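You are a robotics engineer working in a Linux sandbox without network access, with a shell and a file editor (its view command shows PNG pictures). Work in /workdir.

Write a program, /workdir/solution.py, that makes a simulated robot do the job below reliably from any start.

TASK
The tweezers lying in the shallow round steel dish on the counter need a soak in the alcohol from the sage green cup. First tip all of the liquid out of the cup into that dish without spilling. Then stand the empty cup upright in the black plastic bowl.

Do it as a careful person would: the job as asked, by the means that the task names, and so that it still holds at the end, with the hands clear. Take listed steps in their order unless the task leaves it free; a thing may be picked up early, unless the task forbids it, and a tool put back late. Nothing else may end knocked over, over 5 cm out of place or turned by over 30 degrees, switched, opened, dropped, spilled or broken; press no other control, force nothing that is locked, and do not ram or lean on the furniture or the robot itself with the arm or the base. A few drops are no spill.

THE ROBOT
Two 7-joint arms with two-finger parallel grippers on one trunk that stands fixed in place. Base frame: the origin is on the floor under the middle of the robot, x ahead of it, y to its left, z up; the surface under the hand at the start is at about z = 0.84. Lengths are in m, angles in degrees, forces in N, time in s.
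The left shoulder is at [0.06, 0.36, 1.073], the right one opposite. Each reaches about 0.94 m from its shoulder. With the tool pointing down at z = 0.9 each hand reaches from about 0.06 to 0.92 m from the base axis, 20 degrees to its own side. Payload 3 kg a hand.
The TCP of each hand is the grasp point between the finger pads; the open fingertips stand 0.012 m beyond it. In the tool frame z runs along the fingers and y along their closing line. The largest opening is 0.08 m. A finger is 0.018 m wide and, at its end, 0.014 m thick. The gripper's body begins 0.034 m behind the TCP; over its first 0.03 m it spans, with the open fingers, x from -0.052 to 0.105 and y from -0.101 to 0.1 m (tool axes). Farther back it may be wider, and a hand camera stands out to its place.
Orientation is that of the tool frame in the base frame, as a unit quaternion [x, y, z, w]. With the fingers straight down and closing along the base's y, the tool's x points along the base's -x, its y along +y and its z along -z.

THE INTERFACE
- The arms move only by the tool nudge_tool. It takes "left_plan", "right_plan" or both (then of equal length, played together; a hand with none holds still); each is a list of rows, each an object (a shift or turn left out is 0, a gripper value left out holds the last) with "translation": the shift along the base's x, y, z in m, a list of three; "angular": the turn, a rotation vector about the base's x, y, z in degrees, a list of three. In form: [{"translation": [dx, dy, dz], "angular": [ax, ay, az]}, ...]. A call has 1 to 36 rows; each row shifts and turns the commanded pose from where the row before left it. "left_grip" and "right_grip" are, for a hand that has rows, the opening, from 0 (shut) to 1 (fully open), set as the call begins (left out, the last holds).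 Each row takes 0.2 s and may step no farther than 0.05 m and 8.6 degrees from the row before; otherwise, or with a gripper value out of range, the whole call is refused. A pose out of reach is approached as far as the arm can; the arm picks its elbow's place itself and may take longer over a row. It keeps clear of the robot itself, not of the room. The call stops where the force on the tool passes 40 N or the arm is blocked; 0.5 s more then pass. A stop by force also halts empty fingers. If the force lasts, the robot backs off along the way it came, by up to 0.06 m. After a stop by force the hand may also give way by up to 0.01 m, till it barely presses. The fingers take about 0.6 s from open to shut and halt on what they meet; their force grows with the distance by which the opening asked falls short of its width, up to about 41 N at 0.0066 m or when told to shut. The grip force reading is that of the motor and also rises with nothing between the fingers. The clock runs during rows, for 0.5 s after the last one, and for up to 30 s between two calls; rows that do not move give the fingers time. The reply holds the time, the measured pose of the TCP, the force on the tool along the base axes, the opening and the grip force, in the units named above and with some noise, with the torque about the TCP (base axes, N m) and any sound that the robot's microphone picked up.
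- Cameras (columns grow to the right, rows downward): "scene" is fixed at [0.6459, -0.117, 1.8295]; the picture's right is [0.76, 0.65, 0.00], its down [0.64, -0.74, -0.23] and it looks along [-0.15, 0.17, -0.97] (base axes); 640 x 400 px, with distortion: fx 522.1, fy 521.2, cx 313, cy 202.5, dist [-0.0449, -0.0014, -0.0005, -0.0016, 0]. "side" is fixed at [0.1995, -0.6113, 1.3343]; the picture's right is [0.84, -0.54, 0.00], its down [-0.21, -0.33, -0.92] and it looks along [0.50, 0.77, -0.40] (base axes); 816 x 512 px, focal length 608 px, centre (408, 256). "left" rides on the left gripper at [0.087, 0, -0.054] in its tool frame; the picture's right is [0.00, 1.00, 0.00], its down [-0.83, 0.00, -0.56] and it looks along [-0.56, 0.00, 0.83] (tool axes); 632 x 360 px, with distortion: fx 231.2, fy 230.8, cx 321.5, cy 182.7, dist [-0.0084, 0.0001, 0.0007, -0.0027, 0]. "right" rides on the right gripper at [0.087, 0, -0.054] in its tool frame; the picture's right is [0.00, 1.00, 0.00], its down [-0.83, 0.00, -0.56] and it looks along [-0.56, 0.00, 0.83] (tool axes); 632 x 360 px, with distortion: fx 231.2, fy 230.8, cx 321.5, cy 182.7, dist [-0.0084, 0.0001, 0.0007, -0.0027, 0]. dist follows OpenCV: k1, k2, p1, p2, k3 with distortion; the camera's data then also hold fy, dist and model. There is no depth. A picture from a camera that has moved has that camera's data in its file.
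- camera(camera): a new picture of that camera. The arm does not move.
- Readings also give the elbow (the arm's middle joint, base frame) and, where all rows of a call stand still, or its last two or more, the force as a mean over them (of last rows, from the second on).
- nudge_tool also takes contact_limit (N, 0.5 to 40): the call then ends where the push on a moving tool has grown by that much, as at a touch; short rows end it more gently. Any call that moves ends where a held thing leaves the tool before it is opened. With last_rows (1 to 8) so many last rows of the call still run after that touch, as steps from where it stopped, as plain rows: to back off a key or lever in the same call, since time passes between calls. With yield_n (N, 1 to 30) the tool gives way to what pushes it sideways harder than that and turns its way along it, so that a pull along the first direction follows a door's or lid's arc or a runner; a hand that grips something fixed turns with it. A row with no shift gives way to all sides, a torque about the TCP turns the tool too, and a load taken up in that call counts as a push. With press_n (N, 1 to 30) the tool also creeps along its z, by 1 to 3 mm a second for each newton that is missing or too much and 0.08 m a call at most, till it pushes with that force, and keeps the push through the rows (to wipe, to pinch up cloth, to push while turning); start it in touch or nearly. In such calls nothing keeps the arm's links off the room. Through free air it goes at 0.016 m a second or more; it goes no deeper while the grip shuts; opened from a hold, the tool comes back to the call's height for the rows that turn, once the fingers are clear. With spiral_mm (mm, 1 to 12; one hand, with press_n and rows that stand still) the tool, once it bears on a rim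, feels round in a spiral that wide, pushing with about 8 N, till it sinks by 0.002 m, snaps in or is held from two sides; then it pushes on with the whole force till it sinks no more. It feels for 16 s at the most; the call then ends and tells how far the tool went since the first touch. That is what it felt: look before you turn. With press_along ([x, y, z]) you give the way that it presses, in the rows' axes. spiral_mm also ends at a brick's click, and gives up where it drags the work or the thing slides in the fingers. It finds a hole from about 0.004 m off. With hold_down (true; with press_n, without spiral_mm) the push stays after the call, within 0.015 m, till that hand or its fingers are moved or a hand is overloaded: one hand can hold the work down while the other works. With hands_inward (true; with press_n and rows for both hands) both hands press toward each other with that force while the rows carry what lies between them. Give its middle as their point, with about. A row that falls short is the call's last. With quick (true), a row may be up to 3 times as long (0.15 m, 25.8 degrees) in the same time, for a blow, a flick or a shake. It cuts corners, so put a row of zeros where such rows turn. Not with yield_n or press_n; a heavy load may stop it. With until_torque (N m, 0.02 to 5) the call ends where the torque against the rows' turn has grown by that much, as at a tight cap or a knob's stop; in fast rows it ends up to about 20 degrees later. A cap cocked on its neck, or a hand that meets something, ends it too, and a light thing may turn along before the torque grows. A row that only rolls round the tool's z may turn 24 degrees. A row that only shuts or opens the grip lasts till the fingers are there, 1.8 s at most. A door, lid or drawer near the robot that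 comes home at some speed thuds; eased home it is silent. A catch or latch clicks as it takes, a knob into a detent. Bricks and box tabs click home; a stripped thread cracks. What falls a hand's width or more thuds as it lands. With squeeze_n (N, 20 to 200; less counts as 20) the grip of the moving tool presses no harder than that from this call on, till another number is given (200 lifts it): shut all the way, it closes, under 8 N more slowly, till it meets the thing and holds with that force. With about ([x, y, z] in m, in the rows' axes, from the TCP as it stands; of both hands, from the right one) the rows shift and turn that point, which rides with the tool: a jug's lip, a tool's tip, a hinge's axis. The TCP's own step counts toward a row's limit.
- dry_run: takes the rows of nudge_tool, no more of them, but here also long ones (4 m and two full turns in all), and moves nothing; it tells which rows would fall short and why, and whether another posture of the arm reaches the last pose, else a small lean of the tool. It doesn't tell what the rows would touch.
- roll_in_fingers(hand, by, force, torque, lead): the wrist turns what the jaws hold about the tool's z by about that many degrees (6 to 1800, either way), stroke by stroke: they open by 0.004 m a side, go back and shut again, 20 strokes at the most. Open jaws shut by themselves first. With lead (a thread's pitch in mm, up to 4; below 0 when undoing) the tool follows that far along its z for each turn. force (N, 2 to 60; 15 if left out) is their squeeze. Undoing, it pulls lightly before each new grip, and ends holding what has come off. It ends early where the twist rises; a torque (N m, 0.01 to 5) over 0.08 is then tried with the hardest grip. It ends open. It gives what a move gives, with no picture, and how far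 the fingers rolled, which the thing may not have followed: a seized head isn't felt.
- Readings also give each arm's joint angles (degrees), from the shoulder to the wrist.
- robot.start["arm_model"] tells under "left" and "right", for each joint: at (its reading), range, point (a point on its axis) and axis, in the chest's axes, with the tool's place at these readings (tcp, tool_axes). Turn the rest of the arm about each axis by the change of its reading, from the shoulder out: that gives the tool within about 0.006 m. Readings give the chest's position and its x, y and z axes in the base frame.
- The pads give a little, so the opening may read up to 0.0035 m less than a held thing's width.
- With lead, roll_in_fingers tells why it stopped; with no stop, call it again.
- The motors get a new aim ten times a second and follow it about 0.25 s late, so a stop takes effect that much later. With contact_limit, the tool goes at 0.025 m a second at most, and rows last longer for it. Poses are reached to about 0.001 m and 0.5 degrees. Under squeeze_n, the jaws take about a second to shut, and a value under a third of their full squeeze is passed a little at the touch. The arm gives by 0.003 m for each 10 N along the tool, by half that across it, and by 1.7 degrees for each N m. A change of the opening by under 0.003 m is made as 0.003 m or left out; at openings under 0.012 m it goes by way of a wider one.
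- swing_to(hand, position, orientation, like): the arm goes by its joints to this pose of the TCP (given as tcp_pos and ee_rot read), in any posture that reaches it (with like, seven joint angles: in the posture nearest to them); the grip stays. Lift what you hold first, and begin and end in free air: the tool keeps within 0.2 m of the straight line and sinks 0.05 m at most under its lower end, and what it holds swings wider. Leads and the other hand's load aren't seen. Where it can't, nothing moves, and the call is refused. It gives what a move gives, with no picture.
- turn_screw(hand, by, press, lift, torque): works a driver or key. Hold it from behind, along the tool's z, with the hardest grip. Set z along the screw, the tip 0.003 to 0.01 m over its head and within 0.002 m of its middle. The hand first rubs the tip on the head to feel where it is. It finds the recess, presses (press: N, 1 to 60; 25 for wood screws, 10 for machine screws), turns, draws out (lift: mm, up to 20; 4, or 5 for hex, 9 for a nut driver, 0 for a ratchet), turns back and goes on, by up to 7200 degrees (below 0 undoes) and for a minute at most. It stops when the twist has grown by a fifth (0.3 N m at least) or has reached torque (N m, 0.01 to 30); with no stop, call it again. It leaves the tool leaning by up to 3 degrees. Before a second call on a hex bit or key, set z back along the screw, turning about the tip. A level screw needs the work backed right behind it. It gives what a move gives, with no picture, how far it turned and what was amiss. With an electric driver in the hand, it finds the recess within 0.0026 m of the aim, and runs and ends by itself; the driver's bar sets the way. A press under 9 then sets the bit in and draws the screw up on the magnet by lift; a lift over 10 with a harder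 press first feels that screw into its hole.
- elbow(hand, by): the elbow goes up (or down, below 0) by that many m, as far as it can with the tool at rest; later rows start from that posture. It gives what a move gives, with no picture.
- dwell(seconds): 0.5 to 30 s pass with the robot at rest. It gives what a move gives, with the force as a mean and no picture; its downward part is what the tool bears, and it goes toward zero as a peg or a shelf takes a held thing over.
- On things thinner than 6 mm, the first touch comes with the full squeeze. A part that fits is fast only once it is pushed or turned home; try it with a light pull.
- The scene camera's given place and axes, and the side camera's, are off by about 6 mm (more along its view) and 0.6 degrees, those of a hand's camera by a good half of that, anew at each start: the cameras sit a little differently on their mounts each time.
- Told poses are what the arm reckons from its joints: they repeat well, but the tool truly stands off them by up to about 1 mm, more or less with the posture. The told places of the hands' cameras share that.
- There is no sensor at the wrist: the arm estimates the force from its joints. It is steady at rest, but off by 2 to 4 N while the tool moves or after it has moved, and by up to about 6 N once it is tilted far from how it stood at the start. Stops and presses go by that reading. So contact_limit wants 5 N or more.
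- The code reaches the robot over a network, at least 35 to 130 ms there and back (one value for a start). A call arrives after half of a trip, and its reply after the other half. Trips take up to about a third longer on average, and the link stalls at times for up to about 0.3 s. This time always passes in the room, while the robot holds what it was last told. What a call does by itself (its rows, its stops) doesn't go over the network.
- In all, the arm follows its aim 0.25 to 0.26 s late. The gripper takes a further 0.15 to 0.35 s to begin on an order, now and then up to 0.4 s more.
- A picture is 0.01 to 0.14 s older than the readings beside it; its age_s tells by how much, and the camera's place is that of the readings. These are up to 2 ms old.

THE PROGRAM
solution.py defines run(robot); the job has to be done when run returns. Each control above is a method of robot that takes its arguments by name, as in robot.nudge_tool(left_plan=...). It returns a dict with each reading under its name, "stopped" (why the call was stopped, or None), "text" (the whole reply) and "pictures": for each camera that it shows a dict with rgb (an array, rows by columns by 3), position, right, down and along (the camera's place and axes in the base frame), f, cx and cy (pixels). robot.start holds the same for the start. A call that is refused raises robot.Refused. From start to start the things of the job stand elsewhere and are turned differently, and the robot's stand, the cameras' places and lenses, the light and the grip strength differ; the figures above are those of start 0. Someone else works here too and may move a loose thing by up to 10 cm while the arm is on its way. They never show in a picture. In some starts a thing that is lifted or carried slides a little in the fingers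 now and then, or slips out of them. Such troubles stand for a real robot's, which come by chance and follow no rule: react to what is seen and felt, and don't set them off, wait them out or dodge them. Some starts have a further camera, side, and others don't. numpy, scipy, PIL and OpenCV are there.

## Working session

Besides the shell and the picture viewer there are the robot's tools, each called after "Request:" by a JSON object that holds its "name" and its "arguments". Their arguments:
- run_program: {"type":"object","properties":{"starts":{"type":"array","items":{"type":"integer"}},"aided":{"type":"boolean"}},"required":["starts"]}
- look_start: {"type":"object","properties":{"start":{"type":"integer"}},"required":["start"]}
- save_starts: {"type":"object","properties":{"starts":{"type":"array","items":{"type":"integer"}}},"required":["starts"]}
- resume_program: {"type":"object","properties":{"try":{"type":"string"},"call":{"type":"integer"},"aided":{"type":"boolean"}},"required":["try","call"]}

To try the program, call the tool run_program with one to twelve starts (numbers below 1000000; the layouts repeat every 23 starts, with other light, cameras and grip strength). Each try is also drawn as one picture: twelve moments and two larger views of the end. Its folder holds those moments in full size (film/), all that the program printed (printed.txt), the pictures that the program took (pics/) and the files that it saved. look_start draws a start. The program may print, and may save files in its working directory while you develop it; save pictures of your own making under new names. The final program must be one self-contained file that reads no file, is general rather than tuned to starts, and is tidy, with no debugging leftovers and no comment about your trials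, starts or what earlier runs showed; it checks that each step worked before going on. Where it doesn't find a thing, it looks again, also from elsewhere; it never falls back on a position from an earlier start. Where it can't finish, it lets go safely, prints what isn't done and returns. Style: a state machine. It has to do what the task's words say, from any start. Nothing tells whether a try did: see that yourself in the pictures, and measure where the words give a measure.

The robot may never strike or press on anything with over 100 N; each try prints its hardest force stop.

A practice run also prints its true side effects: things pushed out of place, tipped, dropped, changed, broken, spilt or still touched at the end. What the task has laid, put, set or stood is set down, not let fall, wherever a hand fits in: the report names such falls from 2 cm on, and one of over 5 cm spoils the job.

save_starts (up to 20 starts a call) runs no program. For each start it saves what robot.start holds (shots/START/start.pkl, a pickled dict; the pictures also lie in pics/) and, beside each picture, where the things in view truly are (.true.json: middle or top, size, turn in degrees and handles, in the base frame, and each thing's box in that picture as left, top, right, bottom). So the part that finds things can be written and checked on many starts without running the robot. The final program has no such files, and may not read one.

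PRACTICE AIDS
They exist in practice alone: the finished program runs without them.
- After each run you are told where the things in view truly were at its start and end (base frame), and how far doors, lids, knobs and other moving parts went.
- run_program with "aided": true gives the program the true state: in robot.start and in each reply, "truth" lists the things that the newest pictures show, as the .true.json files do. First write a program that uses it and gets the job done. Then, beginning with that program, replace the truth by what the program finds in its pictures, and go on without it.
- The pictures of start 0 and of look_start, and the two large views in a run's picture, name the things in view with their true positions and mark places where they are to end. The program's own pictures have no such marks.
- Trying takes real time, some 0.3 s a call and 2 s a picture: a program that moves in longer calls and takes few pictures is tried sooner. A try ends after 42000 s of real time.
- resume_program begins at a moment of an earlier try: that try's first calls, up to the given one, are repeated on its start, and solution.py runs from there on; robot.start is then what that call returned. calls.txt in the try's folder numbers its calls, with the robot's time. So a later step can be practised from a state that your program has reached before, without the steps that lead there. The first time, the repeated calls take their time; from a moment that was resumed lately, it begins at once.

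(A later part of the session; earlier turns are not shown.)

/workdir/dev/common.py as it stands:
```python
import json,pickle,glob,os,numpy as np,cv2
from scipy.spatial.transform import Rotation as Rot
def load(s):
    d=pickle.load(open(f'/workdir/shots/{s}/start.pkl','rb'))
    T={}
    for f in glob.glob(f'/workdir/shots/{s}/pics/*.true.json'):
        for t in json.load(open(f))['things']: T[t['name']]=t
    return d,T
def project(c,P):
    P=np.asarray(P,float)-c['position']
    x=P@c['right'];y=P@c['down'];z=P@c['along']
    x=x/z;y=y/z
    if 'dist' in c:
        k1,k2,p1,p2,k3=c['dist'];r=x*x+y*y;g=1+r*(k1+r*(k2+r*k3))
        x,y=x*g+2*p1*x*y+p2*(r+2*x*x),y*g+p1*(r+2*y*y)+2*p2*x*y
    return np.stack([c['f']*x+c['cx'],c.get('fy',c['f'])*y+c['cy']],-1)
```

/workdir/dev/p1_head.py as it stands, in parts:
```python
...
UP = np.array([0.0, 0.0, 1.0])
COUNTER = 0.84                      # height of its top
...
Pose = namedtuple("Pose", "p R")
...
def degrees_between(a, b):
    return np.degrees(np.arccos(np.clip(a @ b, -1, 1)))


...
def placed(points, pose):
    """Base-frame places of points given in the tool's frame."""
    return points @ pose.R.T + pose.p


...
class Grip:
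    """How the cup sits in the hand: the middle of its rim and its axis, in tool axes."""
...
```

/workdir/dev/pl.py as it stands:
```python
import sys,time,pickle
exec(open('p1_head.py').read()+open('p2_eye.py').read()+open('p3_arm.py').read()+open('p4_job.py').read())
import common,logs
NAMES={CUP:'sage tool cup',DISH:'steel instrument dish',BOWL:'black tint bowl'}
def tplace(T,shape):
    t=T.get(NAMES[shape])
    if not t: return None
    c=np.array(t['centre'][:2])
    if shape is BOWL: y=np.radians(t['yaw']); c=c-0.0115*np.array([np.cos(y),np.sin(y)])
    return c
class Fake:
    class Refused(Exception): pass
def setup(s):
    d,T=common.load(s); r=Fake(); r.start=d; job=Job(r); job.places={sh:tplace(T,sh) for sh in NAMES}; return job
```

Request:
{"name": "run_program", "arguments": {"starts": [32,33,34,35,36,37,38,39,40,41,42,43]}}

```text
start 32: the program ran to its end; ended at 65 s after 42 calls; force stops 0; side effects: none; picture: runs/018_start32/film.png
truly, at the start (base frame, m): sage tool cup middle [0.605, -0.006, 0.882], turned -167.0 degrees; steel instrument dish middle [0.8, 0.0, 0.856], turned 0.0 degrees; black tint bowl middle [0.639, -0.262, 0.868], turned -68.0 degrees
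truly, at the end (base frame, m): sage tool cup middle [0.636, -0.253, 0.886], turned 171.0 degrees; steel instrument dish middle [0.8, 0.0, 0.856], turned 0.0 degrees; black tint bowl middle [0.639, -0.262, 0.868], turned -68.0 degrees; nail drill switch middle [0.873, -0.308, 0.865], slid to 0.0 (shut 0.0, open 0.012); cordless nail drill middle [0.905, -0.314, 0.851], turned -100.0 degrees; steel tweezers middle [0.8, -0.002, 0.848], turned 0.0 degrees; sprung leg of the tweezers middle [0.798, 0.003, 0.848], turned to 0.0 degrees (shut 0.0, open 5.0); gold bangle middle [0.88, -0.53, 0.843], turned 0.0 degrees; honey wax cartridge middle [1.04, -0.31, 0.908], turned -90.0 degrees
truly, parts that move: sprung leg of the tweezers turns from 0 (shut) to 5 (open) degrees: 0 at the start, 0 to 0 on the way, 0 at the end; nail drill switch slides from 0 (shut) to 12 (open) mm: 0 at the start, 0 to 0 on the way, 0 at the end; one-minute key slides from 0 (shut) to 2 (open) mm: -0 at the start, -0 to -0 on the way, -0 at the end; half-minute key slides from 0 (shut) to 2 (open) mm: -0 at the start, -0 to -0 on the way, -0 at the end; wax heater switch slides from 0 (shut) to 12 (open) mm: 0 at the start, 0 to 0 on the way, 0 at the end; cleaner start key slides from 0 (shut) to 2 (open) mm: -0 at the start, -0 to -0 on the way, -0 at the end
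>survey 0l [cup 4.0] [dish 3.9] [bowl 3.5] >reach 0l >descend 9r >grasp 16r >to_dish 18r >pour 24r >to_bowl 42r >stand 51r >check 65r Done: the liquid is in the dish and the empty cup stands in the bowl.

start 33: the program ran to its end; ended at 66 s after 52 calls; force stops 0; side effects: none; picture: runs/018_start33/film.png
truly, at the start (base frame, m): sage tool cup middle [0.717, 0.219, 0.882], turned 68.0 degrees; steel instrument dish middle [0.8, 0.05, 0.856], turned 0.0 degrees; black tint bowl middle [0.606, -0.118, 0.868], turned -80.0 degrees
truly, at the end (base frame, m): sage tool cup middle [0.607, -0.105, 0.886], turned 55.0 degrees; steel instrument dish middle [0.8, 0.05, 0.856], turned 0.0 degrees; black tint bowl middle [0.606, -0.118, 0.868], turned -80.0 degrees; steel tweezers middle [0.8, 0.048, 0.848], turned 0.0 degrees; sprung leg of the tweezers middle [0.798, 0.053, 0.848], turned to -0.0 degrees (shut 0.0, open 5.0); nail drill switch middle [0.873, -0.258, 0.865], slid to 0.0 (shut 0.0, open 0.012); cordless nail drill middle [0.905, -0.264, 0.851], turned -100.0 degrees
truly, parts that move: sprung leg of the tweezers turns from 0 (shut) to 5 (open) degrees: 0 at the start, 0 to 0 on the way, -0 at the end; half-minute key slides from 0 (shut) to 2 (open) mm: -0 at the start, -0 to -0 on the way, -0 at the end; one-minute key slides from 0 (shut) to 2 (open) mm: -0 at the start, -0 to -0 on the way, -0 at the end; top counter drawer slides from 0 (shut) to 380 (open) mm: 0 at the start, 0 to 0 on the way, 0 at the end; nail drill switch slides from 0 (shut) to 12 (open) mm: 0 at the start, 0 to 0 on the way, 0 at the end; wax heater switch slides from 0 (shut) to 12 (open) mm: 0 at the start, 0 to 0 on the way, 0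 at the end
>survey 0l [cup 3.5] [dish 3.9] [bowl 3.5] >reach 0l >descend 9l >grasp 16l >to_dish 18l >pour 29l >to_bowl 47l >stand 52l >check 66l Done: the liquid is in the dish and the empty cup stands in the bowl.

start 34: the program ran to its end; ended at 70 s after 48 calls; force stops 0; side effects: none; picture: runs/018_start34/film.png
truly, at the start (base frame, m): sage tool cup middle [0.72, 0.336, 0.882], turned 143.0 degrees; steel instrument dish middle [0.8, 0.05, 0.856], turned 0.0 degrees; black tint bowl middle [0.675, -0.216, 0.868], turned -148.0 degrees
truly, at the end (base frame, m): sage tool cup middle [0.687, -0.211, 0.886], turned 91.0 degrees; steel instrument dish middle [0.8, 0.05, 0.856], turned 0.0 degrees; black tint bowl middle [0.675, -0.216, 0.868], turned -148.0 degrees; nail drill switch middle [0.873, -0.258, 0.865], slid to 0.0 (shut 0.0, open 0.012); cordless nail drill middle [0.905, -0.264, 0.851], turned -100.0 degrees; steel tweezers middle [0.8, 0.048, 0.848], turned 0.0 degrees; sprung leg of the tweezers middle [0.798, 0.053, 0.848], turned to 0.0 degrees (shut 0.0, open 5.0); honey wax cartridge middle [1.04, -0.26, 0.908], turned -90.0 degrees; gold bangle middle [0.88, -0.48, 0.843], turned 0.0 degrees
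truly, parts that move: sprung leg of the tweezers turns from 0 (shut) to 5 (open) degrees: 0 at the start, 0 to 0 on the way, 0 at the end; hair dryer switch slides from 0 (shut) to 24 (open) mm: -0 at the start, -0 to -0 on the way, -0 at the end; top counter drawer slides from 0 (shut) to 380 (open) mm: 0 at the start, 0 to 0 on the way, 0 at the end; half-minute key slides from 0 (shut) to 2 (open) mm: -0 at the start, -0 to -0 on the way, -0 at the end; one-minute key slides from 0 (shut) to 2 (open) mm: -0 at the start, -0 to -0 on the way, -0 at the end; nail drill switch slides from 0 (shut) to 12 (open) mm: 0 at the start, 0 to 0 on the way, 0 at the end; cleaner start key slides from 0 (shut) to 2 (open) mm: -0 at the start, -0 to -0 on the way, -0 at the end
>survey 0l [cup 3.9] [dish 3.9] [bowl 3.8] >reach 0l >descend 8l >grasp 16l >to_dish 18l >pour 33l >to_bowl 51l [grip ([2.0, 1.0, -3.0], 1)] [grip ([2.0, -0.0, -2.0], 1)] >stand 56l >check 70l Done: the liquid is in the dish and the empty cup stands in the bowl.

start 35: the program ran to its end; ended at 113 s after 116 calls; force stops 0; side effects: none; picture: runs/018_start35/film.png
truly, at the start (base frame, m): sage tool cup middle [0.654, 0.225, 0.882], turned 69.0 degrees; steel instrument dish middle [0.8, 0.1, 0.856], turned 0.0 degrees; black tint bowl middle [0.628, 0.075, 0.868], turned -58.0 degrees
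truly, at the end (base frame, m): sage tool cup middle [0.625, 0.086, 0.886], turned 85.0 degrees; steel instrument dish middle [0.8, 0.1, 0.856], turned 0.0 degrees; black tint bowl middle [0.628, 0.075, 0.868], turned -58.0 degrees; steel tweezers middle [0.8, 0.098, 0.848], turned 0.0 degrees; sprung leg of the tweezers middle [0.798, 0.102, 0.848], turned to 0.0 degrees (shut 0.0, open 5.0); nail drill switch middle [0.873, -0.208, 0.865], slid to 0.0 (shut 0.0, open 0.012)
truly, parts that move: sprung leg of the tweezers turns from 0 (shut) to 5 (open) degrees: 0 at the start, 0 to 0 on the way, 0 at the end; top counter drawer slides from 0 (shut) to 380 (open) mm: 0 at the start, 0 to 0 on the way, 0 at the end; one-minute key slides from 0 (shut) to 2 (open) mm: -0 at the start, -0 to -0 on the way, -0 at the end; half-minute key slides from 0 (shut) to 2 (open) mm: -0 at the start, -0 to -0 on the way, -0 at the end; nail drill switch slides from 0 (shut) to 12 (open) mm: 0 at the start, 0 to 0 on the way, 0 at the end; wax heater switch slides from 0 (shut) to 12 (open) mm: 0 at the start, 0 to 0 on the way, 0 at the end
>survey 0l [cup 3.7] [dish 3.8] [bowl 3.0] >reach 0l >descend 9l >grasp 18l >to_dish 20l [grip ([-8.0, -1.0, -12.0], 1)] >to_dish 25l TO_DISH: the cup has slid in the fingers
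>set_aside 25l [grip ([0.0, 1.0, -12.0], 0)] >set_aside 28l >reach 42l >descend 44l >grasp 53l >to_dish 55l >pour 75l >to_bowl 93l >stand 99l >check 113l Done: the liquid is in the dish and the empty cup stands in the bowl.

start 36: the program ran to its end; ended at 88 s after 62 calls; force stops 0; side effects: none; picture: runs/018_start36/film.png
truly, at the start (base frame, m): sage tool cup middle [0.66, 0.054, 0.882], turned -45.0 degrees; steel instrument dish middle [0.8, 0.05, 0.856], turned 0.0 degrees; black tint bowl middle [0.635, -0.234, 0.868], turned 136.0 degrees; nail drill switch middle [0.873, -0.258, 0.865], slid to 0.0 (shut 0.0, open 0.012); cordless nail drill middle [0.905, -0.264, 0.851], turned -100.0 degrees; gold bangle middle [0.88, -0.48, 0.843], turned 0.0 degrees; sprung leg of the tweezers middle [0.798, 0.053, 0.848], turned to 0.0 degrees (shut 0.0, open 5.0)
truly, at the end (base frame, m): sage tool cup middle [0.644, -0.241, 0.886], turned -52.0 degrees; steel instrument dish middle [0.8, 0.05, 0.856], turned 0.0 degrees; black tint bowl middle [0.635, -0.234, 0.868], turned 136.0 degrees; nail drill switch middle [0.873, -0.258, 0.865], slid to 0.0 (shut 0.0, open 0.012); cordless nail drill middle [0.905, -0.264, 0.851], turned -100.0 degrees; steel tweezers middle [0.8, 0.048, 0.848], turned 0.0 degrees; sprung leg of the tweezers middle [0.798, 0.053, 0.848], turned to 0.0 degrees (shut 0.0, open 5.0); gold bangle middle [0.88, -0.48, 0.843], turned 0.0 degrees; honey wax cartridge middle [1.04, -0.26, 0.908], turned -90.0 degrees
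truly, parts that move: nail drill switch slides from 0 (shut) to 12 (open) mm: 0 at the start, 0 to 0 on the way, 0 at the end; sprung leg of the tweezers turns from 0 (shut) to 5 (open) degrees: 0 at the start, 0 to 0 on the way, 0 at the end; wax heater switch slides from 0 (shut) to 12 (open) mm: 0 at the start, 0 to 0 on the way, 0 at the end; one-minute key slides from 0 (shut) to 2 (open) mm: -0 at the start, -0 to -0 on the way, -0 at the end; half-minute key slides from 0 (shut) to 2 (open) mm: -0 at the start, -0 to -0 on the way, -0 at the end
>survey 0l [cup 3.9] [dish 4.0] [bowl 3.9] >reach 0l >descend 8l >grasp 16l >to_dish 18l [grip ([-2.0, 0.0, -14.0], 2)] >to_dish 22l TO_DISH: the cup has slid in the fingers
>set_aside 22l >reach 35l >descend 37l >grasp 44l >to_dish 46l >pour 48l >to_bowl 66l >stand 74l >check 88l Done: the liquid is in the dish and the empty cup stands in the bowl.

start 37: the program ran to its end; ended at 69 s after 50 calls; force stops 0; side effects: none; picture: runs/018_start37/film.png
truly, at the start (base frame, m): sage tool cup middle [0.681, 0.246, 0.882], turned -73.0 degrees; steel instrument dish middle [0.8, 0.1, 0.856], turned 0.0 degrees; black tint bowl middle [0.641, -0.013, 0.868], turned 105.0 degrees
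truly, at the end (base frame, m): sage tool cup middle [0.645, -0.023, 0.886], turned -66.0 degrees; steel instrument dish middle [0.8, 0.1, 0.856], turned 0.0 degrees; black tint bowl middle [0.641, -0.013, 0.868], turned 105.0 degrees; steel tweezers middle [0.8, 0.098, 0.848], turned 0.0 degrees; sprung leg of the tweezers middle [0.798, 0.103, 0.848], turned to 0.0 degrees (shut 0.0, open 5.0); nail drill switch middle [0.873, -0.208, 0.865], slid to 0.0 (shut 0.0, open 0.012); cordless nail drill middle [0.905, -0.214, 0.851], turned -100.0 degrees
truly, parts that move: sprung leg of the tweezers turns from 0 (shut) to 5 (open) degrees: 0 at the start, 0 to 0 on the way, 0 at the end; one-minute key slides from 0 (shut) to 2 (open) mm: -0 at the start, -0 to -0 on the way, -0 at the end; top counter drawer slides from 0 (shut) to 380 (open) mm: 0 at the start, 0 to 0 on the way, 0 at the end; nail drill switch slides from 0 (shut) to 12 (open) mm: 0 at the start, 0 to 0 on the way, 0 at the end; half-minute key slides from 0 (shut) to 2 (open) mm: -0 at the start, -0 to -0 on the way, -0 at the end; wax heater switch slides from 0 (shut) to 12 (open) mm: 0 at the start, 0 to 0 on the way, 0 at the end
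>survey 0l [cup 4.0] [dish 3.9] [bowl 3.7] >reach 0l >descend 9l >grasp 16l >to_dish 18l >pour 32l >to_bowl 51l >stand 55l >check 69l Done: the liquid is in the dish and the empty cup stands in the bowl.

start 38: the program ran to its end; ended at 73 s after 63 calls; force stops 0; side effects: none; picture: runs/018_start38/film.png
truly, at the start (base frame, m): sage tool cup middle [0.859, 0.163, 0.882], turned 50.0 degrees; steel instrument dish middle [0.8, 0.05, 0.856], turned 0.0 degrees; black tint bowl middle [0.644, -0.208, 0.868], turned -98.0 degrees
truly, at the end (base frame, m): sage tool cup middle [0.646, -0.197, 0.886], turned 47.0 degrees; steel instrument dish middle [0.8, 0.05, 0.856], turned 0.0 degrees; black tint bowl middle [0.644, -0.208, 0.868], turned -98.0 degrees; nail drill switch middle [0.873, -0.258, 0.865], slid to 0.0 (shut 0.0, open 0.012); cordless nail drill middle [0.905, -0.264, 0.851], turned -100.0 degrees; steel tweezers middle [0.8, 0.048, 0.848], turned 0.0 degrees; sprung leg of the tweezers middle [0.798, 0.053, 0.848], turned to 0.0 degrees (shut 0.0, open 5.0); honey wax cartridge middle [1.04, -0.26, 0.908], turned -90.0 degrees; gold bangle middle [0.88, -0.48, 0.843], turned 0.0 degrees
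truly, parts that move: sprung leg of the tweezers turns from 0 (shut) to 5 (open) degrees: 0 at the start, 0 to 0 on the way, 0 at the end; one-minute key slides from 0 (shut) to 2 (open) mm: -0 at the start, -0 to -0 on the way, -0 at the end; half-minute key slides from 0 (shut) to 2 (open) mm: -0 at the start, -0 to -0 on the way, -0 at the end; wax heater switch slides from 0 (shut) to 12 (open) mm: 0 at the start, 0 to 0 on the way, 0 at the end; top counter drawer slides from 0 (shut) to 380 (open) mm: 0 at the start, 0 to 0 on the way, 0 at the end; nail drill switch slides from 0 (shut) to 12 (open) mm: 0 at the start, 0 to 0 on the way, 0 at the end; cleaner start key slides from 0 (shut) to 2 (open) mm: -0 at the start, -0 to -0 on the way, -0 at the end
>survey 0l [cup 3.8] [dish 3.5] [bowl 3.8] >reach 0l >descend 9l >grasp 18l >to_dish 20l >pour 35l >to_bowl 53l >stand 59l >check 73l Done: the liquid is in the dish and the empty cup stands in the bowl.

start 39: the program ran to its end; ended at 75 s after 47 calls; force stops 0; side effects: none; picture: runs/018_start39/film.png
truly, at the start (base frame, m): sage tool cup middle [0.588, 0.299, 0.882], turned 22.0 degrees; steel instrument dish middle [0.8, 0.05, 0.856], turned 0.0 degrees; black tint bowl middle [0.627, -0.294, 0.868], turned 85.0 degrees; nail drill switch middle [0.873, -0.258, 0.865], slid to 0.0 (shut 0.0, open 0.012); cordless nail drill middle [0.905, -0.264, 0.851], turned -100.0 degrees
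truly, at the end (base frame, m): sage tool cup middle [0.627, -0.305, 0.886], turned -21.0 degrees; steel instrument dish middle [0.8, 0.05, 0.856], turned 0.0 degrees; black tint bowl middle [0.627, -0.294, 0.868], turned 85.0 degrees; nail drill switch middle [0.873, -0.258, 0.865], slid to 0.0 (shut 0.0, open 0.012); cordless nail drill middle [0.905, -0.264, 0.851], turned -100.0 degrees; gold bangle middle [0.88, -0.48, 0.843], turned 0.0 degrees; new brush head middle [0.973, -0.49, 0.894], turned -90.0 degrees; worn brush head middle [0.988, -0.56, 1.039], turned -90.0 degrees
truly, parts that move: nail drill switch slides from 0 (shut) to 12 (open) mm: 0 at the start, 0 to 0 on the way, 0 at the end; sprung leg of the tweezers turns from 0 (shut) to 5 (open) degrees: 0 at the start, 0 to 0 on the way, 0 at the end; wax heater switch slides from 0 (shut) to 12 (open) mm: 0 at the start, 0 to 0 on the way, 0 at the end; one-minute key slides from 0 (shut) to 2 (open) mm: -0 at the start, -0 to -0 on the way, -0 at the end; half-minute key slides from 0 (shut) to 2 (open) mm: -0 at the start, -0 to -0 on the way, -0 at the end; cleaner start key slides from 0 (shut) to 2 (open) mm: -0 at the start, -0 to -0 on the way, -0 at the end
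>survey 0l [cup 2.6] [dish 3.9] [bowl 3.9] >reach 0l >descend 9l >grasp 17l >to_dish 19l >pour 34l >to_bowl 52l >stand 61l >check 75l Done: the liquid is in the dish and the empty cup stands in the bowl.

start 40: the program ran to its end; ended at 63 s after 40 calls; force stops 0; side effects: none; picture: runs/018_start40/film.png
truly, at the start (base frame, m): sage tool cup middle [0.633, 0.121, 0.882], turned 27.0 degrees; steel instrument dish middle [0.8, 0.05, 0.856], turned 0.0 degrees; black tint bowl middle [0.715, -0.297, 0.868], turned -130.0 degrees; sprung leg of the tweezers middle [0.798, 0.053, 0.848], turned to 0.0 degrees (shut 0.0, open 5.0); steel tweezers middle [0.8, 0.048, 0.848], turned 0.0 degrees; big kabuki brush middle [0.892, 0.328, 0.853], turned -90.0 degrees; nail drill switch middle [0.873, -0.258, 0.865], slid to 0.0 (shut 0.0, open 0.012)
truly, at the end (base frame, m): sage tool cup middle [0.723, -0.289, 0.886], turned 7.0 degrees; steel instrument dish middle [0.8, 0.05, 0.856], turned 0.0 degrees; black tint bowl middle [0.715, -0.297, 0.868], turned -130.0 degrees; nail drill switch middle [0.873, -0.258, 0.865], slid to 0.0 (shut 0.0, open 0.012); cordless nail drill middle [0.905, -0.264, 0.851], turned -100.0 degrees; gold bangle middle [0.88, -0.48, 0.843], turned 0.0 degrees; honey wax cartridge middle [1.04, -0.26, 0.908], turned -90.0 degrees; new brush head middle [0.973, -0.49, 0.894], turned -90.0 degrees; worn brush head middle [0.988, -0.56, 1.039], turned -90.0 degrees; cleaner start key middle [1.026, -0.416, 0.882], slid to -0.0 (shut 0.0, open 0.002); toothbrush power key middle [0.975, -0.56, 0.956], slid to -0.0 (shut 0.0, open 0.002); brush head stand middle [0.975, -0.49, 0.854], turned -90.0 degrees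; steel tweezers middle [0.8, 0.048, 0.848], turned 0.0 degrees; ultrasonic cleaner lid middle [1.107, -0.38, 0.951], turned to -0.0 degrees (shut 0.0, open 100.0); electric toothbrush middle [0.99, -0.56, 0.926], turned -90.0 degrees; rose wax cartridge middle [1.1, -0.26, 0.908], turned -90.0 degrees
truly, parts that move: sprung leg of the tweezers turns from 0 (shut) to 5 (open) degrees: 0 at the start, 0 to 0 on the way, 0 at the end; nail drill switch slides from 0 (shut) to 12 (open) mm: 0 at the start, 0 to 0 on the way, 0 at the end; one-minute key slides from 0 (shut) to 2 (open) mm: -0 at the start, -0 to -0 on the way, -0 at the end; wax heater switch slides from 0 (shut) to 12 (open) mm: 0 at the start, 0 to 0 on the way, 0 at the end; half-minute key slides from 0 (shut) to 2 (open) mm: -0 at the start, -0 to -0 on the way, -0 at the end; cleaner start key slides from 0 (shut) to 2 (open) mm: -0 at the start, -0 to -0 on the way, -0 at the end; ultrasonic cleaner lid turns from 0 (shut) to 100 (open) degrees: -0 at the start, -0 to -0 on the way, -0 at the end; toothbrush power key slides from 0 (shut) to 2 (open) mm: -0 at the start, -0 to -0 on the way, -0 at the end
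>survey 0l [cup 4.0] [dish 3.7] [bowl 3.2] >reach 0l >descend 9r >grasp 16r >to_dish 18r >pour 22r >to_bowl 39r >stand 49r >check 63r Done: the liquid is in the dish and the empty cup stands in the bowl.

start 41: the program ran to its end; ended at 97 s after 66 calls; force stops 0; side effects: none; picture: runs/018_start41/film.png
truly, at the start (base frame, m): sage tool cup middle [0.79, 0.166, 0.882], turned 175.0 degrees; steel instrument dish middle [0.8, 0.05, 0.856], turned 0.0 degrees; black tint bowl middle [0.635, -0.327, 0.868], turned 2.0 degrees; sprung leg of the tweezers middle [0.798, 0.053, 0.848], turned to 0.0 degrees (shut 0.0, open 5.0); steel tweezers middle [0.8, 0.048, 0.848], turned 0.0 degrees
truly, at the end (base frame, m): sage tool cup middle [0.623, -0.328, 0.886], turned 135.0 degrees; steel instrument dish middle [0.8, 0.05, 0.856], turned 0.0 degrees; black tint bowl middle [0.635, -0.327, 0.868], turned 2.0 degrees; nail drill switch middle [0.873, -0.258, 0.865], slid to 0.0 (shut 0.0, open 0.012); cordless nail drill middle [0.905, -0.264, 0.851], turned -100.0 degrees; gold bangle middle [0.88, -0.48, 0.843], turned 0.0 degrees; new brush head middle [0.973, -0.49, 0.894], turned -90.0 degrees; worn brush head middle [0.988, -0.56, 1.039], turned -90.0 degrees
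truly, parts that move: sprung leg of the tweezers turns from 0 (shut) to 5 (open) degrees: 0 at the start, 0 to 0 on the way, 0 at the end; one-minute key slides from 0 (shut) to 2 (open) mm: -0 at the start, -0 to -0 on the way, -0 at the end; half-minute key slides from 0 (shut) to 2 (open) mm: -0 at the start, -0 to -0 on the way, -0 at the end; wax heater switch slides from 0 (shut) to 12 (open) mm: 0 at the start, 0 to 0 on the way, 0 at the end; top counter drawer slides from 0 (shut) to 380 (open) mm: 0 at the start, 0 to 0 on the way, 0 at the end; nail drill switch slides from 0 (shut) to 12 (open) mm: 0 at the start, 0 to 0 on the way, 0 at the end; cleaner start key slides from 0 (shut) to 2 (open) mm: -0 at the start, -0 to -0 on the way, -0 at the end
>survey 0l [cup 3.9] [dish 3.3] [bowl 2.9] >reach 0l >descend 10l >grasp 17l >to_dish 19l [grip ([9.0, -1.0, -12.0], 0)] >to_dish 24l TO_DISH: the cup has slid in the fingers
>set_aside 24l [grip ([-1.0, -0.0, -13.0], 0)] >set_aside 26l >reach 38l >descend 40l >grasp 48l >to_dish 50l >pour 57l >to_bowl 74l >stand 84l >check 97l Done: the liquid is in the dish and the empty cup stands in the bowl.

start 42: the program ran to its end; ended at 73 s after 49 calls; force stops 0; side effects: none; picture: runs/018_start42/film.png
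truly, at the start (base frame, m): sage tool cup middle [0.631, 0.314, 0.882], turned -149.0 degrees; steel instrument dish middle [0.8, 0.0, 0.856], turned 0.0 degrees; black tint bowl middle [0.618, -0.105, 0.868], turned -22.0 degrees; yellow hair tie middle [0.85, 0.36, 0.842], turned 0.0 degrees
truly, at the end (base frame, m): sage tool cup middle [0.609, -0.104, 0.886], turned 134.0 degrees; steel instrument dish middle [0.8, 0.0, 0.856], turned 0.0 degrees; black tint bowl middle [0.618, -0.105, 0.868], turned -22.0 degrees; steel tweezers middle [0.8, -0.002, 0.848], turned 0.0 degrees; sprung leg of the tweezers middle [0.798, 0.003, 0.848], turned to 0.0 degrees (shut 0.0, open 5.0); nail drill switch middle [0.873, -0.308, 0.865], slid to 0.0 (shut 0.0, open 0.012); cordless nail drill middle [0.905, -0.314, 0.851], turned -100.0 degrees
truly, parts that move: sprung leg of the tweezers turns from 0 (shut) to 5 (open) degrees: 0 at the start, 0 to 0 on the way, 0 at the end; top counter drawer slides from 0 (shut) to 380 (open) mm: 0 at the start, 0 to 0 on the way, 0 at the end; hair dryer switch slides from 0 (shut) to 24 (open) mm: -0 at the start, -0 to -0 on the way, -0 at the end; half-minute key slides from 0 (shut) to 2 (open) mm: -0 at the start, -0 to -0 on the way, -0 at the end; one-minute key slides from 0 (shut) to 2 (open) mm: -0 at the start, -0 to -0 on the way, -0 at the end; nail drill switch slides from 0 (shut) to 12 (open) mm: 0 at the start, 0 to 0 on the way, 0 at the end
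>survey 0l [cup 2.9] [dish 4.0] [bowl 3.8] >reach 0l >descend 12r >grasp 20r >to_dish 22r >pour 34r >to_bowl 52r >stand 59r [grip ([2.0, -1.0, 0.0], 0)] >check 73r Done: the liquid is in the dish and the empty cup stands in the bowl.

start 43: the program ran to its end; ended at 243 s after 214 calls; force stops 0; side effects: none; picture: runs/018_start43/film.png
truly, at the start (base frame, m): sage tool cup middle [0.618, 0.182, 0.882], turned -23.0 degrees; steel instrument dish middle [0.8, 0.1, 0.856], turned 0.0 degrees; black tint bowl middle [0.699, -0.167, 0.868], turned 60.0 degrees; sprung leg of the tweezers middle [0.798, 0.103, 0.848], turned to 0.0 degrees (shut 0.0, open 5.0); steel tweezers middle [0.8, 0.098, 0.848], turned 0.0 degrees
truly, at the end (base frame, m): sage tool cup middle [0.696, -0.177, 0.886], turned 4.0 degrees; steel instrument dish middle [0.8, 0.1, 0.856], turned 0.0 degrees; black tint bowl middle [0.699, -0.167, 0.868], turned 60.0 degrees; nail drill switch middle [0.873, -0.208, 0.865], slid to 0.0 (shut 0.0, open 0.012); cordless nail drill middle [0.905, -0.214, 0.851], turned -100.0 degrees; steel tweezers middle [0.8, 0.098, 0.848], turned 0.0 degrees; sprung leg of the tweezers middle [0.797, 0.103, 0.848], turned to 0.0 degrees (shut 0.0, open 5.0); honey wax cartridge middle [1.04, -0.21, 0.908], turned -90.0 degrees; gold bangle middle [0.88, -0.43, 0.843], turned 0.0 degrees; new brush head middle [0.973, -0.44, 0.894], turned -90.0 degrees; cleaner start key middle [1.026, -0.366, 0.882], slid to -0.0 (shut 0.0, open 0.002); worn brush head middle [0.988, -0.51, 1.039], turned -90.0 degrees; rose wax cartridge middle [1.1, -0.21, 0.908], turned -90.0 degrees
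truly, parts that move: sprung leg of the tweezers turns from 0 (shut) to 5 (open) degrees: 0 at the start, 0 to 0 on the way, 0 at the end; nail drill switch slides from 0 (shut) to 12 (open) mm: 0 at the start, 0 to 0 on the way, 0 at the end; wax heater switch slides from 0 (shut) to 12 (open) mm: 0 at the start, 0 to 0 on the way, 0 at the end; one-minute key slides from 0 (shut) to 2 (open) mm: -0 at the start, -0 to -0 on the way, -0 at the end; half-minute key slides from 0 (shut) to 2 (open) mm: -0 at the start, -0 to -0 on the way, -0 at the end; cleaner start key slides from 0 (shut) to 2 (open) mm: -0 at the start, -0 to -0 on the way, -0 at the end
>survey 0l [cup 3.9] [dish 3.7] [bowl 3.8] >reach 0l >descend 9l >grasp 16l >to_dish 19l [grip ([-2.0, 1.0, -12.0], 1)] >to_dish 23l TO_DISH: the cup has slid in the fingers
>set_aside 23l >reach 36l >descend 39l >grasp 46l >to_dish 48l [grip ([-4.0, 1.0, -12.0], 1)] >to_dish 53l TO_DISH: the cup has slid in the fingers
>set_aside 53l >reach 67l >descend 69l >grasp 77l >to_dish 80l [grip ([-5.0, -0.0, -13.0], 1)] >to_dish 83l TO_DISH: the cup has slid in the fingers
>set_aside 83l >reach 97l >descend 99l >grasp 107l >to_dish 109l >pour 112l POUR: the arm fell short of its path
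>set_aside 131l SET_ASIDE: the arm fell short of its path
>set_aside 132l SET_ASIDE: the arm fell short of its path
>set_aside 134l [grip ([-2.0, 0.0, -18.0], 7)] >set_aside 135l SET_ASIDE: the arm fell short of its path
>set_aside 138l SET_ASIDE: the arm fell short of its path
>set_aside 139l [grip ([-0.0, -1.0, -0.0], 9)] >reach 152l >descend 155l >grasp 163l >to_dish 166l TO_DISH: the arm fell short of its path
>set_aside 170l [grip ([2.0, 0.0, -18.0], 2)] >set_aside 172l SET_ASIDE: the arm fell short of its path
>set_aside 175l >reach 187l >descend 190l >grasp 198l >to_dish 200l >pour 203l >to_bowl 222l >stand 228l >check 242l Done: the liquid is in the dish and the empty cup stands in the bowl.
```

```bash
cd /workdir/dev && cat > g1.py <<'E'
exec(open('pl.py').read())
run=sys.argv[1]; L=pickle.load(open(f'../runs/{run}/log.pkl','rb'))
for i,e in enumerate(L):
    if e['cam']!=e['side']: continue
    p,R,gap=e['hands'][e['side']]; pose=Pose(p,R)
    if e['grip']:
        G=Grip(*e['grip']); print(i,e['tag'],p.round(3),gap,'foot',(placed(G.foot,pose)-[0,0,COUNTER]).round(3),'tilt %.0f'%degrees_between(R@G.axis,UP),'head %.0f'%np.degrees(np.arctan2(R[1,2],R[0,2])))
E
python3 g1.py 018_start43; grep -v camera ../runs/018_start43/calls.txt | sed -n '38,80p' | tr '\n' ';'
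```

```text
9 to_dish [0.664 0.109 0.919] 0.0513 foot [0.666 0.11  0.012] tilt 0 head 18
10 set_aside [0.663 0.11  0.933] 0.0513 foot [0.662 0.11  0.013] tilt 0 head 22
11 set_aside [0.663 0.11  0.92 ] 0.0513 foot [ 0.663  0.11  -0.001] tilt 0 head 23
17 to_dish [0.708 0.039 0.92 ] 0.0516 foot [0.71  0.039 0.013] tilt 0 head 10
21 set_aside [0.706 0.04  0.931] 0.0516 foot [0.704 0.04  0.012] tilt 0 head 4
25 set_aside [0.706 0.039 0.92 ] 0.0516 foot [0.705 0.039 0.001] tilt 0 head 4
37 to_dish [0.714 0.028 0.92 ] 0.0519 foot [0.716 0.029 0.012] tilt 0 head 10
41 set_aside [0.713 0.028 0.932] 0.0519 foot [0.71  0.028 0.012] tilt 0 head 3
45 set_aside [0.712 0.028 0.92 ] 0.0519 foot [ 0.709  0.028 -0.   ] tilt 0 head 3
54 to_dish [0.716 0.027 0.92 ] 0.0516 foot [0.717 0.028 0.011] tilt 0 head 10
58 set_aside [0.715 0.021 0.925] 0.0508 foot [0.718 0.022 0.017] tilt 0 head 18
62 set_aside [0.724 0.024 0.94 ] 0.0505 foot [0.723 0.025 0.013] tilt 0 head 18
66 set_aside [0.725 0.025 0.925] 0.0505 foot [ 0.724  0.025 -0.001] tilt 0 head 18
78 set_aside [0.719 0.029 0.926] 0.0505 foot [0.721 0.029 0.018] tilt 0 head 4
82 set_aside [0.72  0.02  0.935] 0.0505 foot [0.722 0.02  0.01 ] tilt 1 head 3
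86 set_aside [0.72  0.019 0.925] 0.0505 foot [ 0.723  0.02  -0.   ] tilt 0 head 3
98 to_dish [0.714 0.028 0.921] 0.051 foot [0.716 0.029 0.012] tilt 0 head 11
102 pour [0.714 0.029 0.922] 0.0508 foot [0.716 0.03  0.013] tilt 0 head 11
106 to_bowl [ 0.699 -0.044  0.921] 0.0508 foot [ 0.702 -0.044  0.012] tilt 0 head 9
107 to_bowl [ 0.672 -0.18   0.988] 0.0508 foot [ 0.675 -0.179  0.079] tilt 0 head 5
108 stand [ 0.693 -0.176  0.929] 0.0508 foot [ 0.695 -0.175  0.019] tilt 0 head 5
109 stand [ 0.693 -0.178  0.913] 0.0508 foot [ 0.695 -0.178  0.003] tilt 0 head 5
84 91.8 s nudge_tool;85 95.2 s nudge_tool;86 97.0 s nudge_tool;87 99.2 s swing_to;89 101.0 s nudge_tool;91 102.8 s nudge_tool;93 106.6 s nudge_tool;98 109.4 s nudge_tool;100 110.3 s dry_run;101 112.2 s nudge_tool;106 114.1 s nudge_tool;107 121.6 s nudge_tool;108 123.7 s dwell;109 130.6 s nudge_tool;110 130.7 s dry_run;111 132.4 s nudge_tool;112 132.5 s dry_run;113 133.6 s nudge_tool;114 133.7 s dry_run;115 134.8 s nudge_tool;120 135.9 s dry_run;121 137.7 s nudge_tool;122 137.9 s dry_run;123 139.3 s nudge_tool;124 139.5 s dry_run;125 140.7 s nudge_tool;130 144.8 s nudge_tool;132 147.2 s nudge_tool;133 150.6 s nudge_tool;134 152.5 s nudge_tool;135 155.1 s swing_to;137 156.9 s nudge_tool;139 158.7 s nudge_tool;144 163.1 s nudge_tool;149 165.9 s nudge_tool;151 166.8 s dry_run;152 170.1 s nudge_tool;153 170.2 s dry_run;154 171.9 s nudge_tool;159 173.0 s dry_run;160 174.6 s nudge_tool;161 174.8 s dry_run;162 176.0 s nudge_tool;
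```

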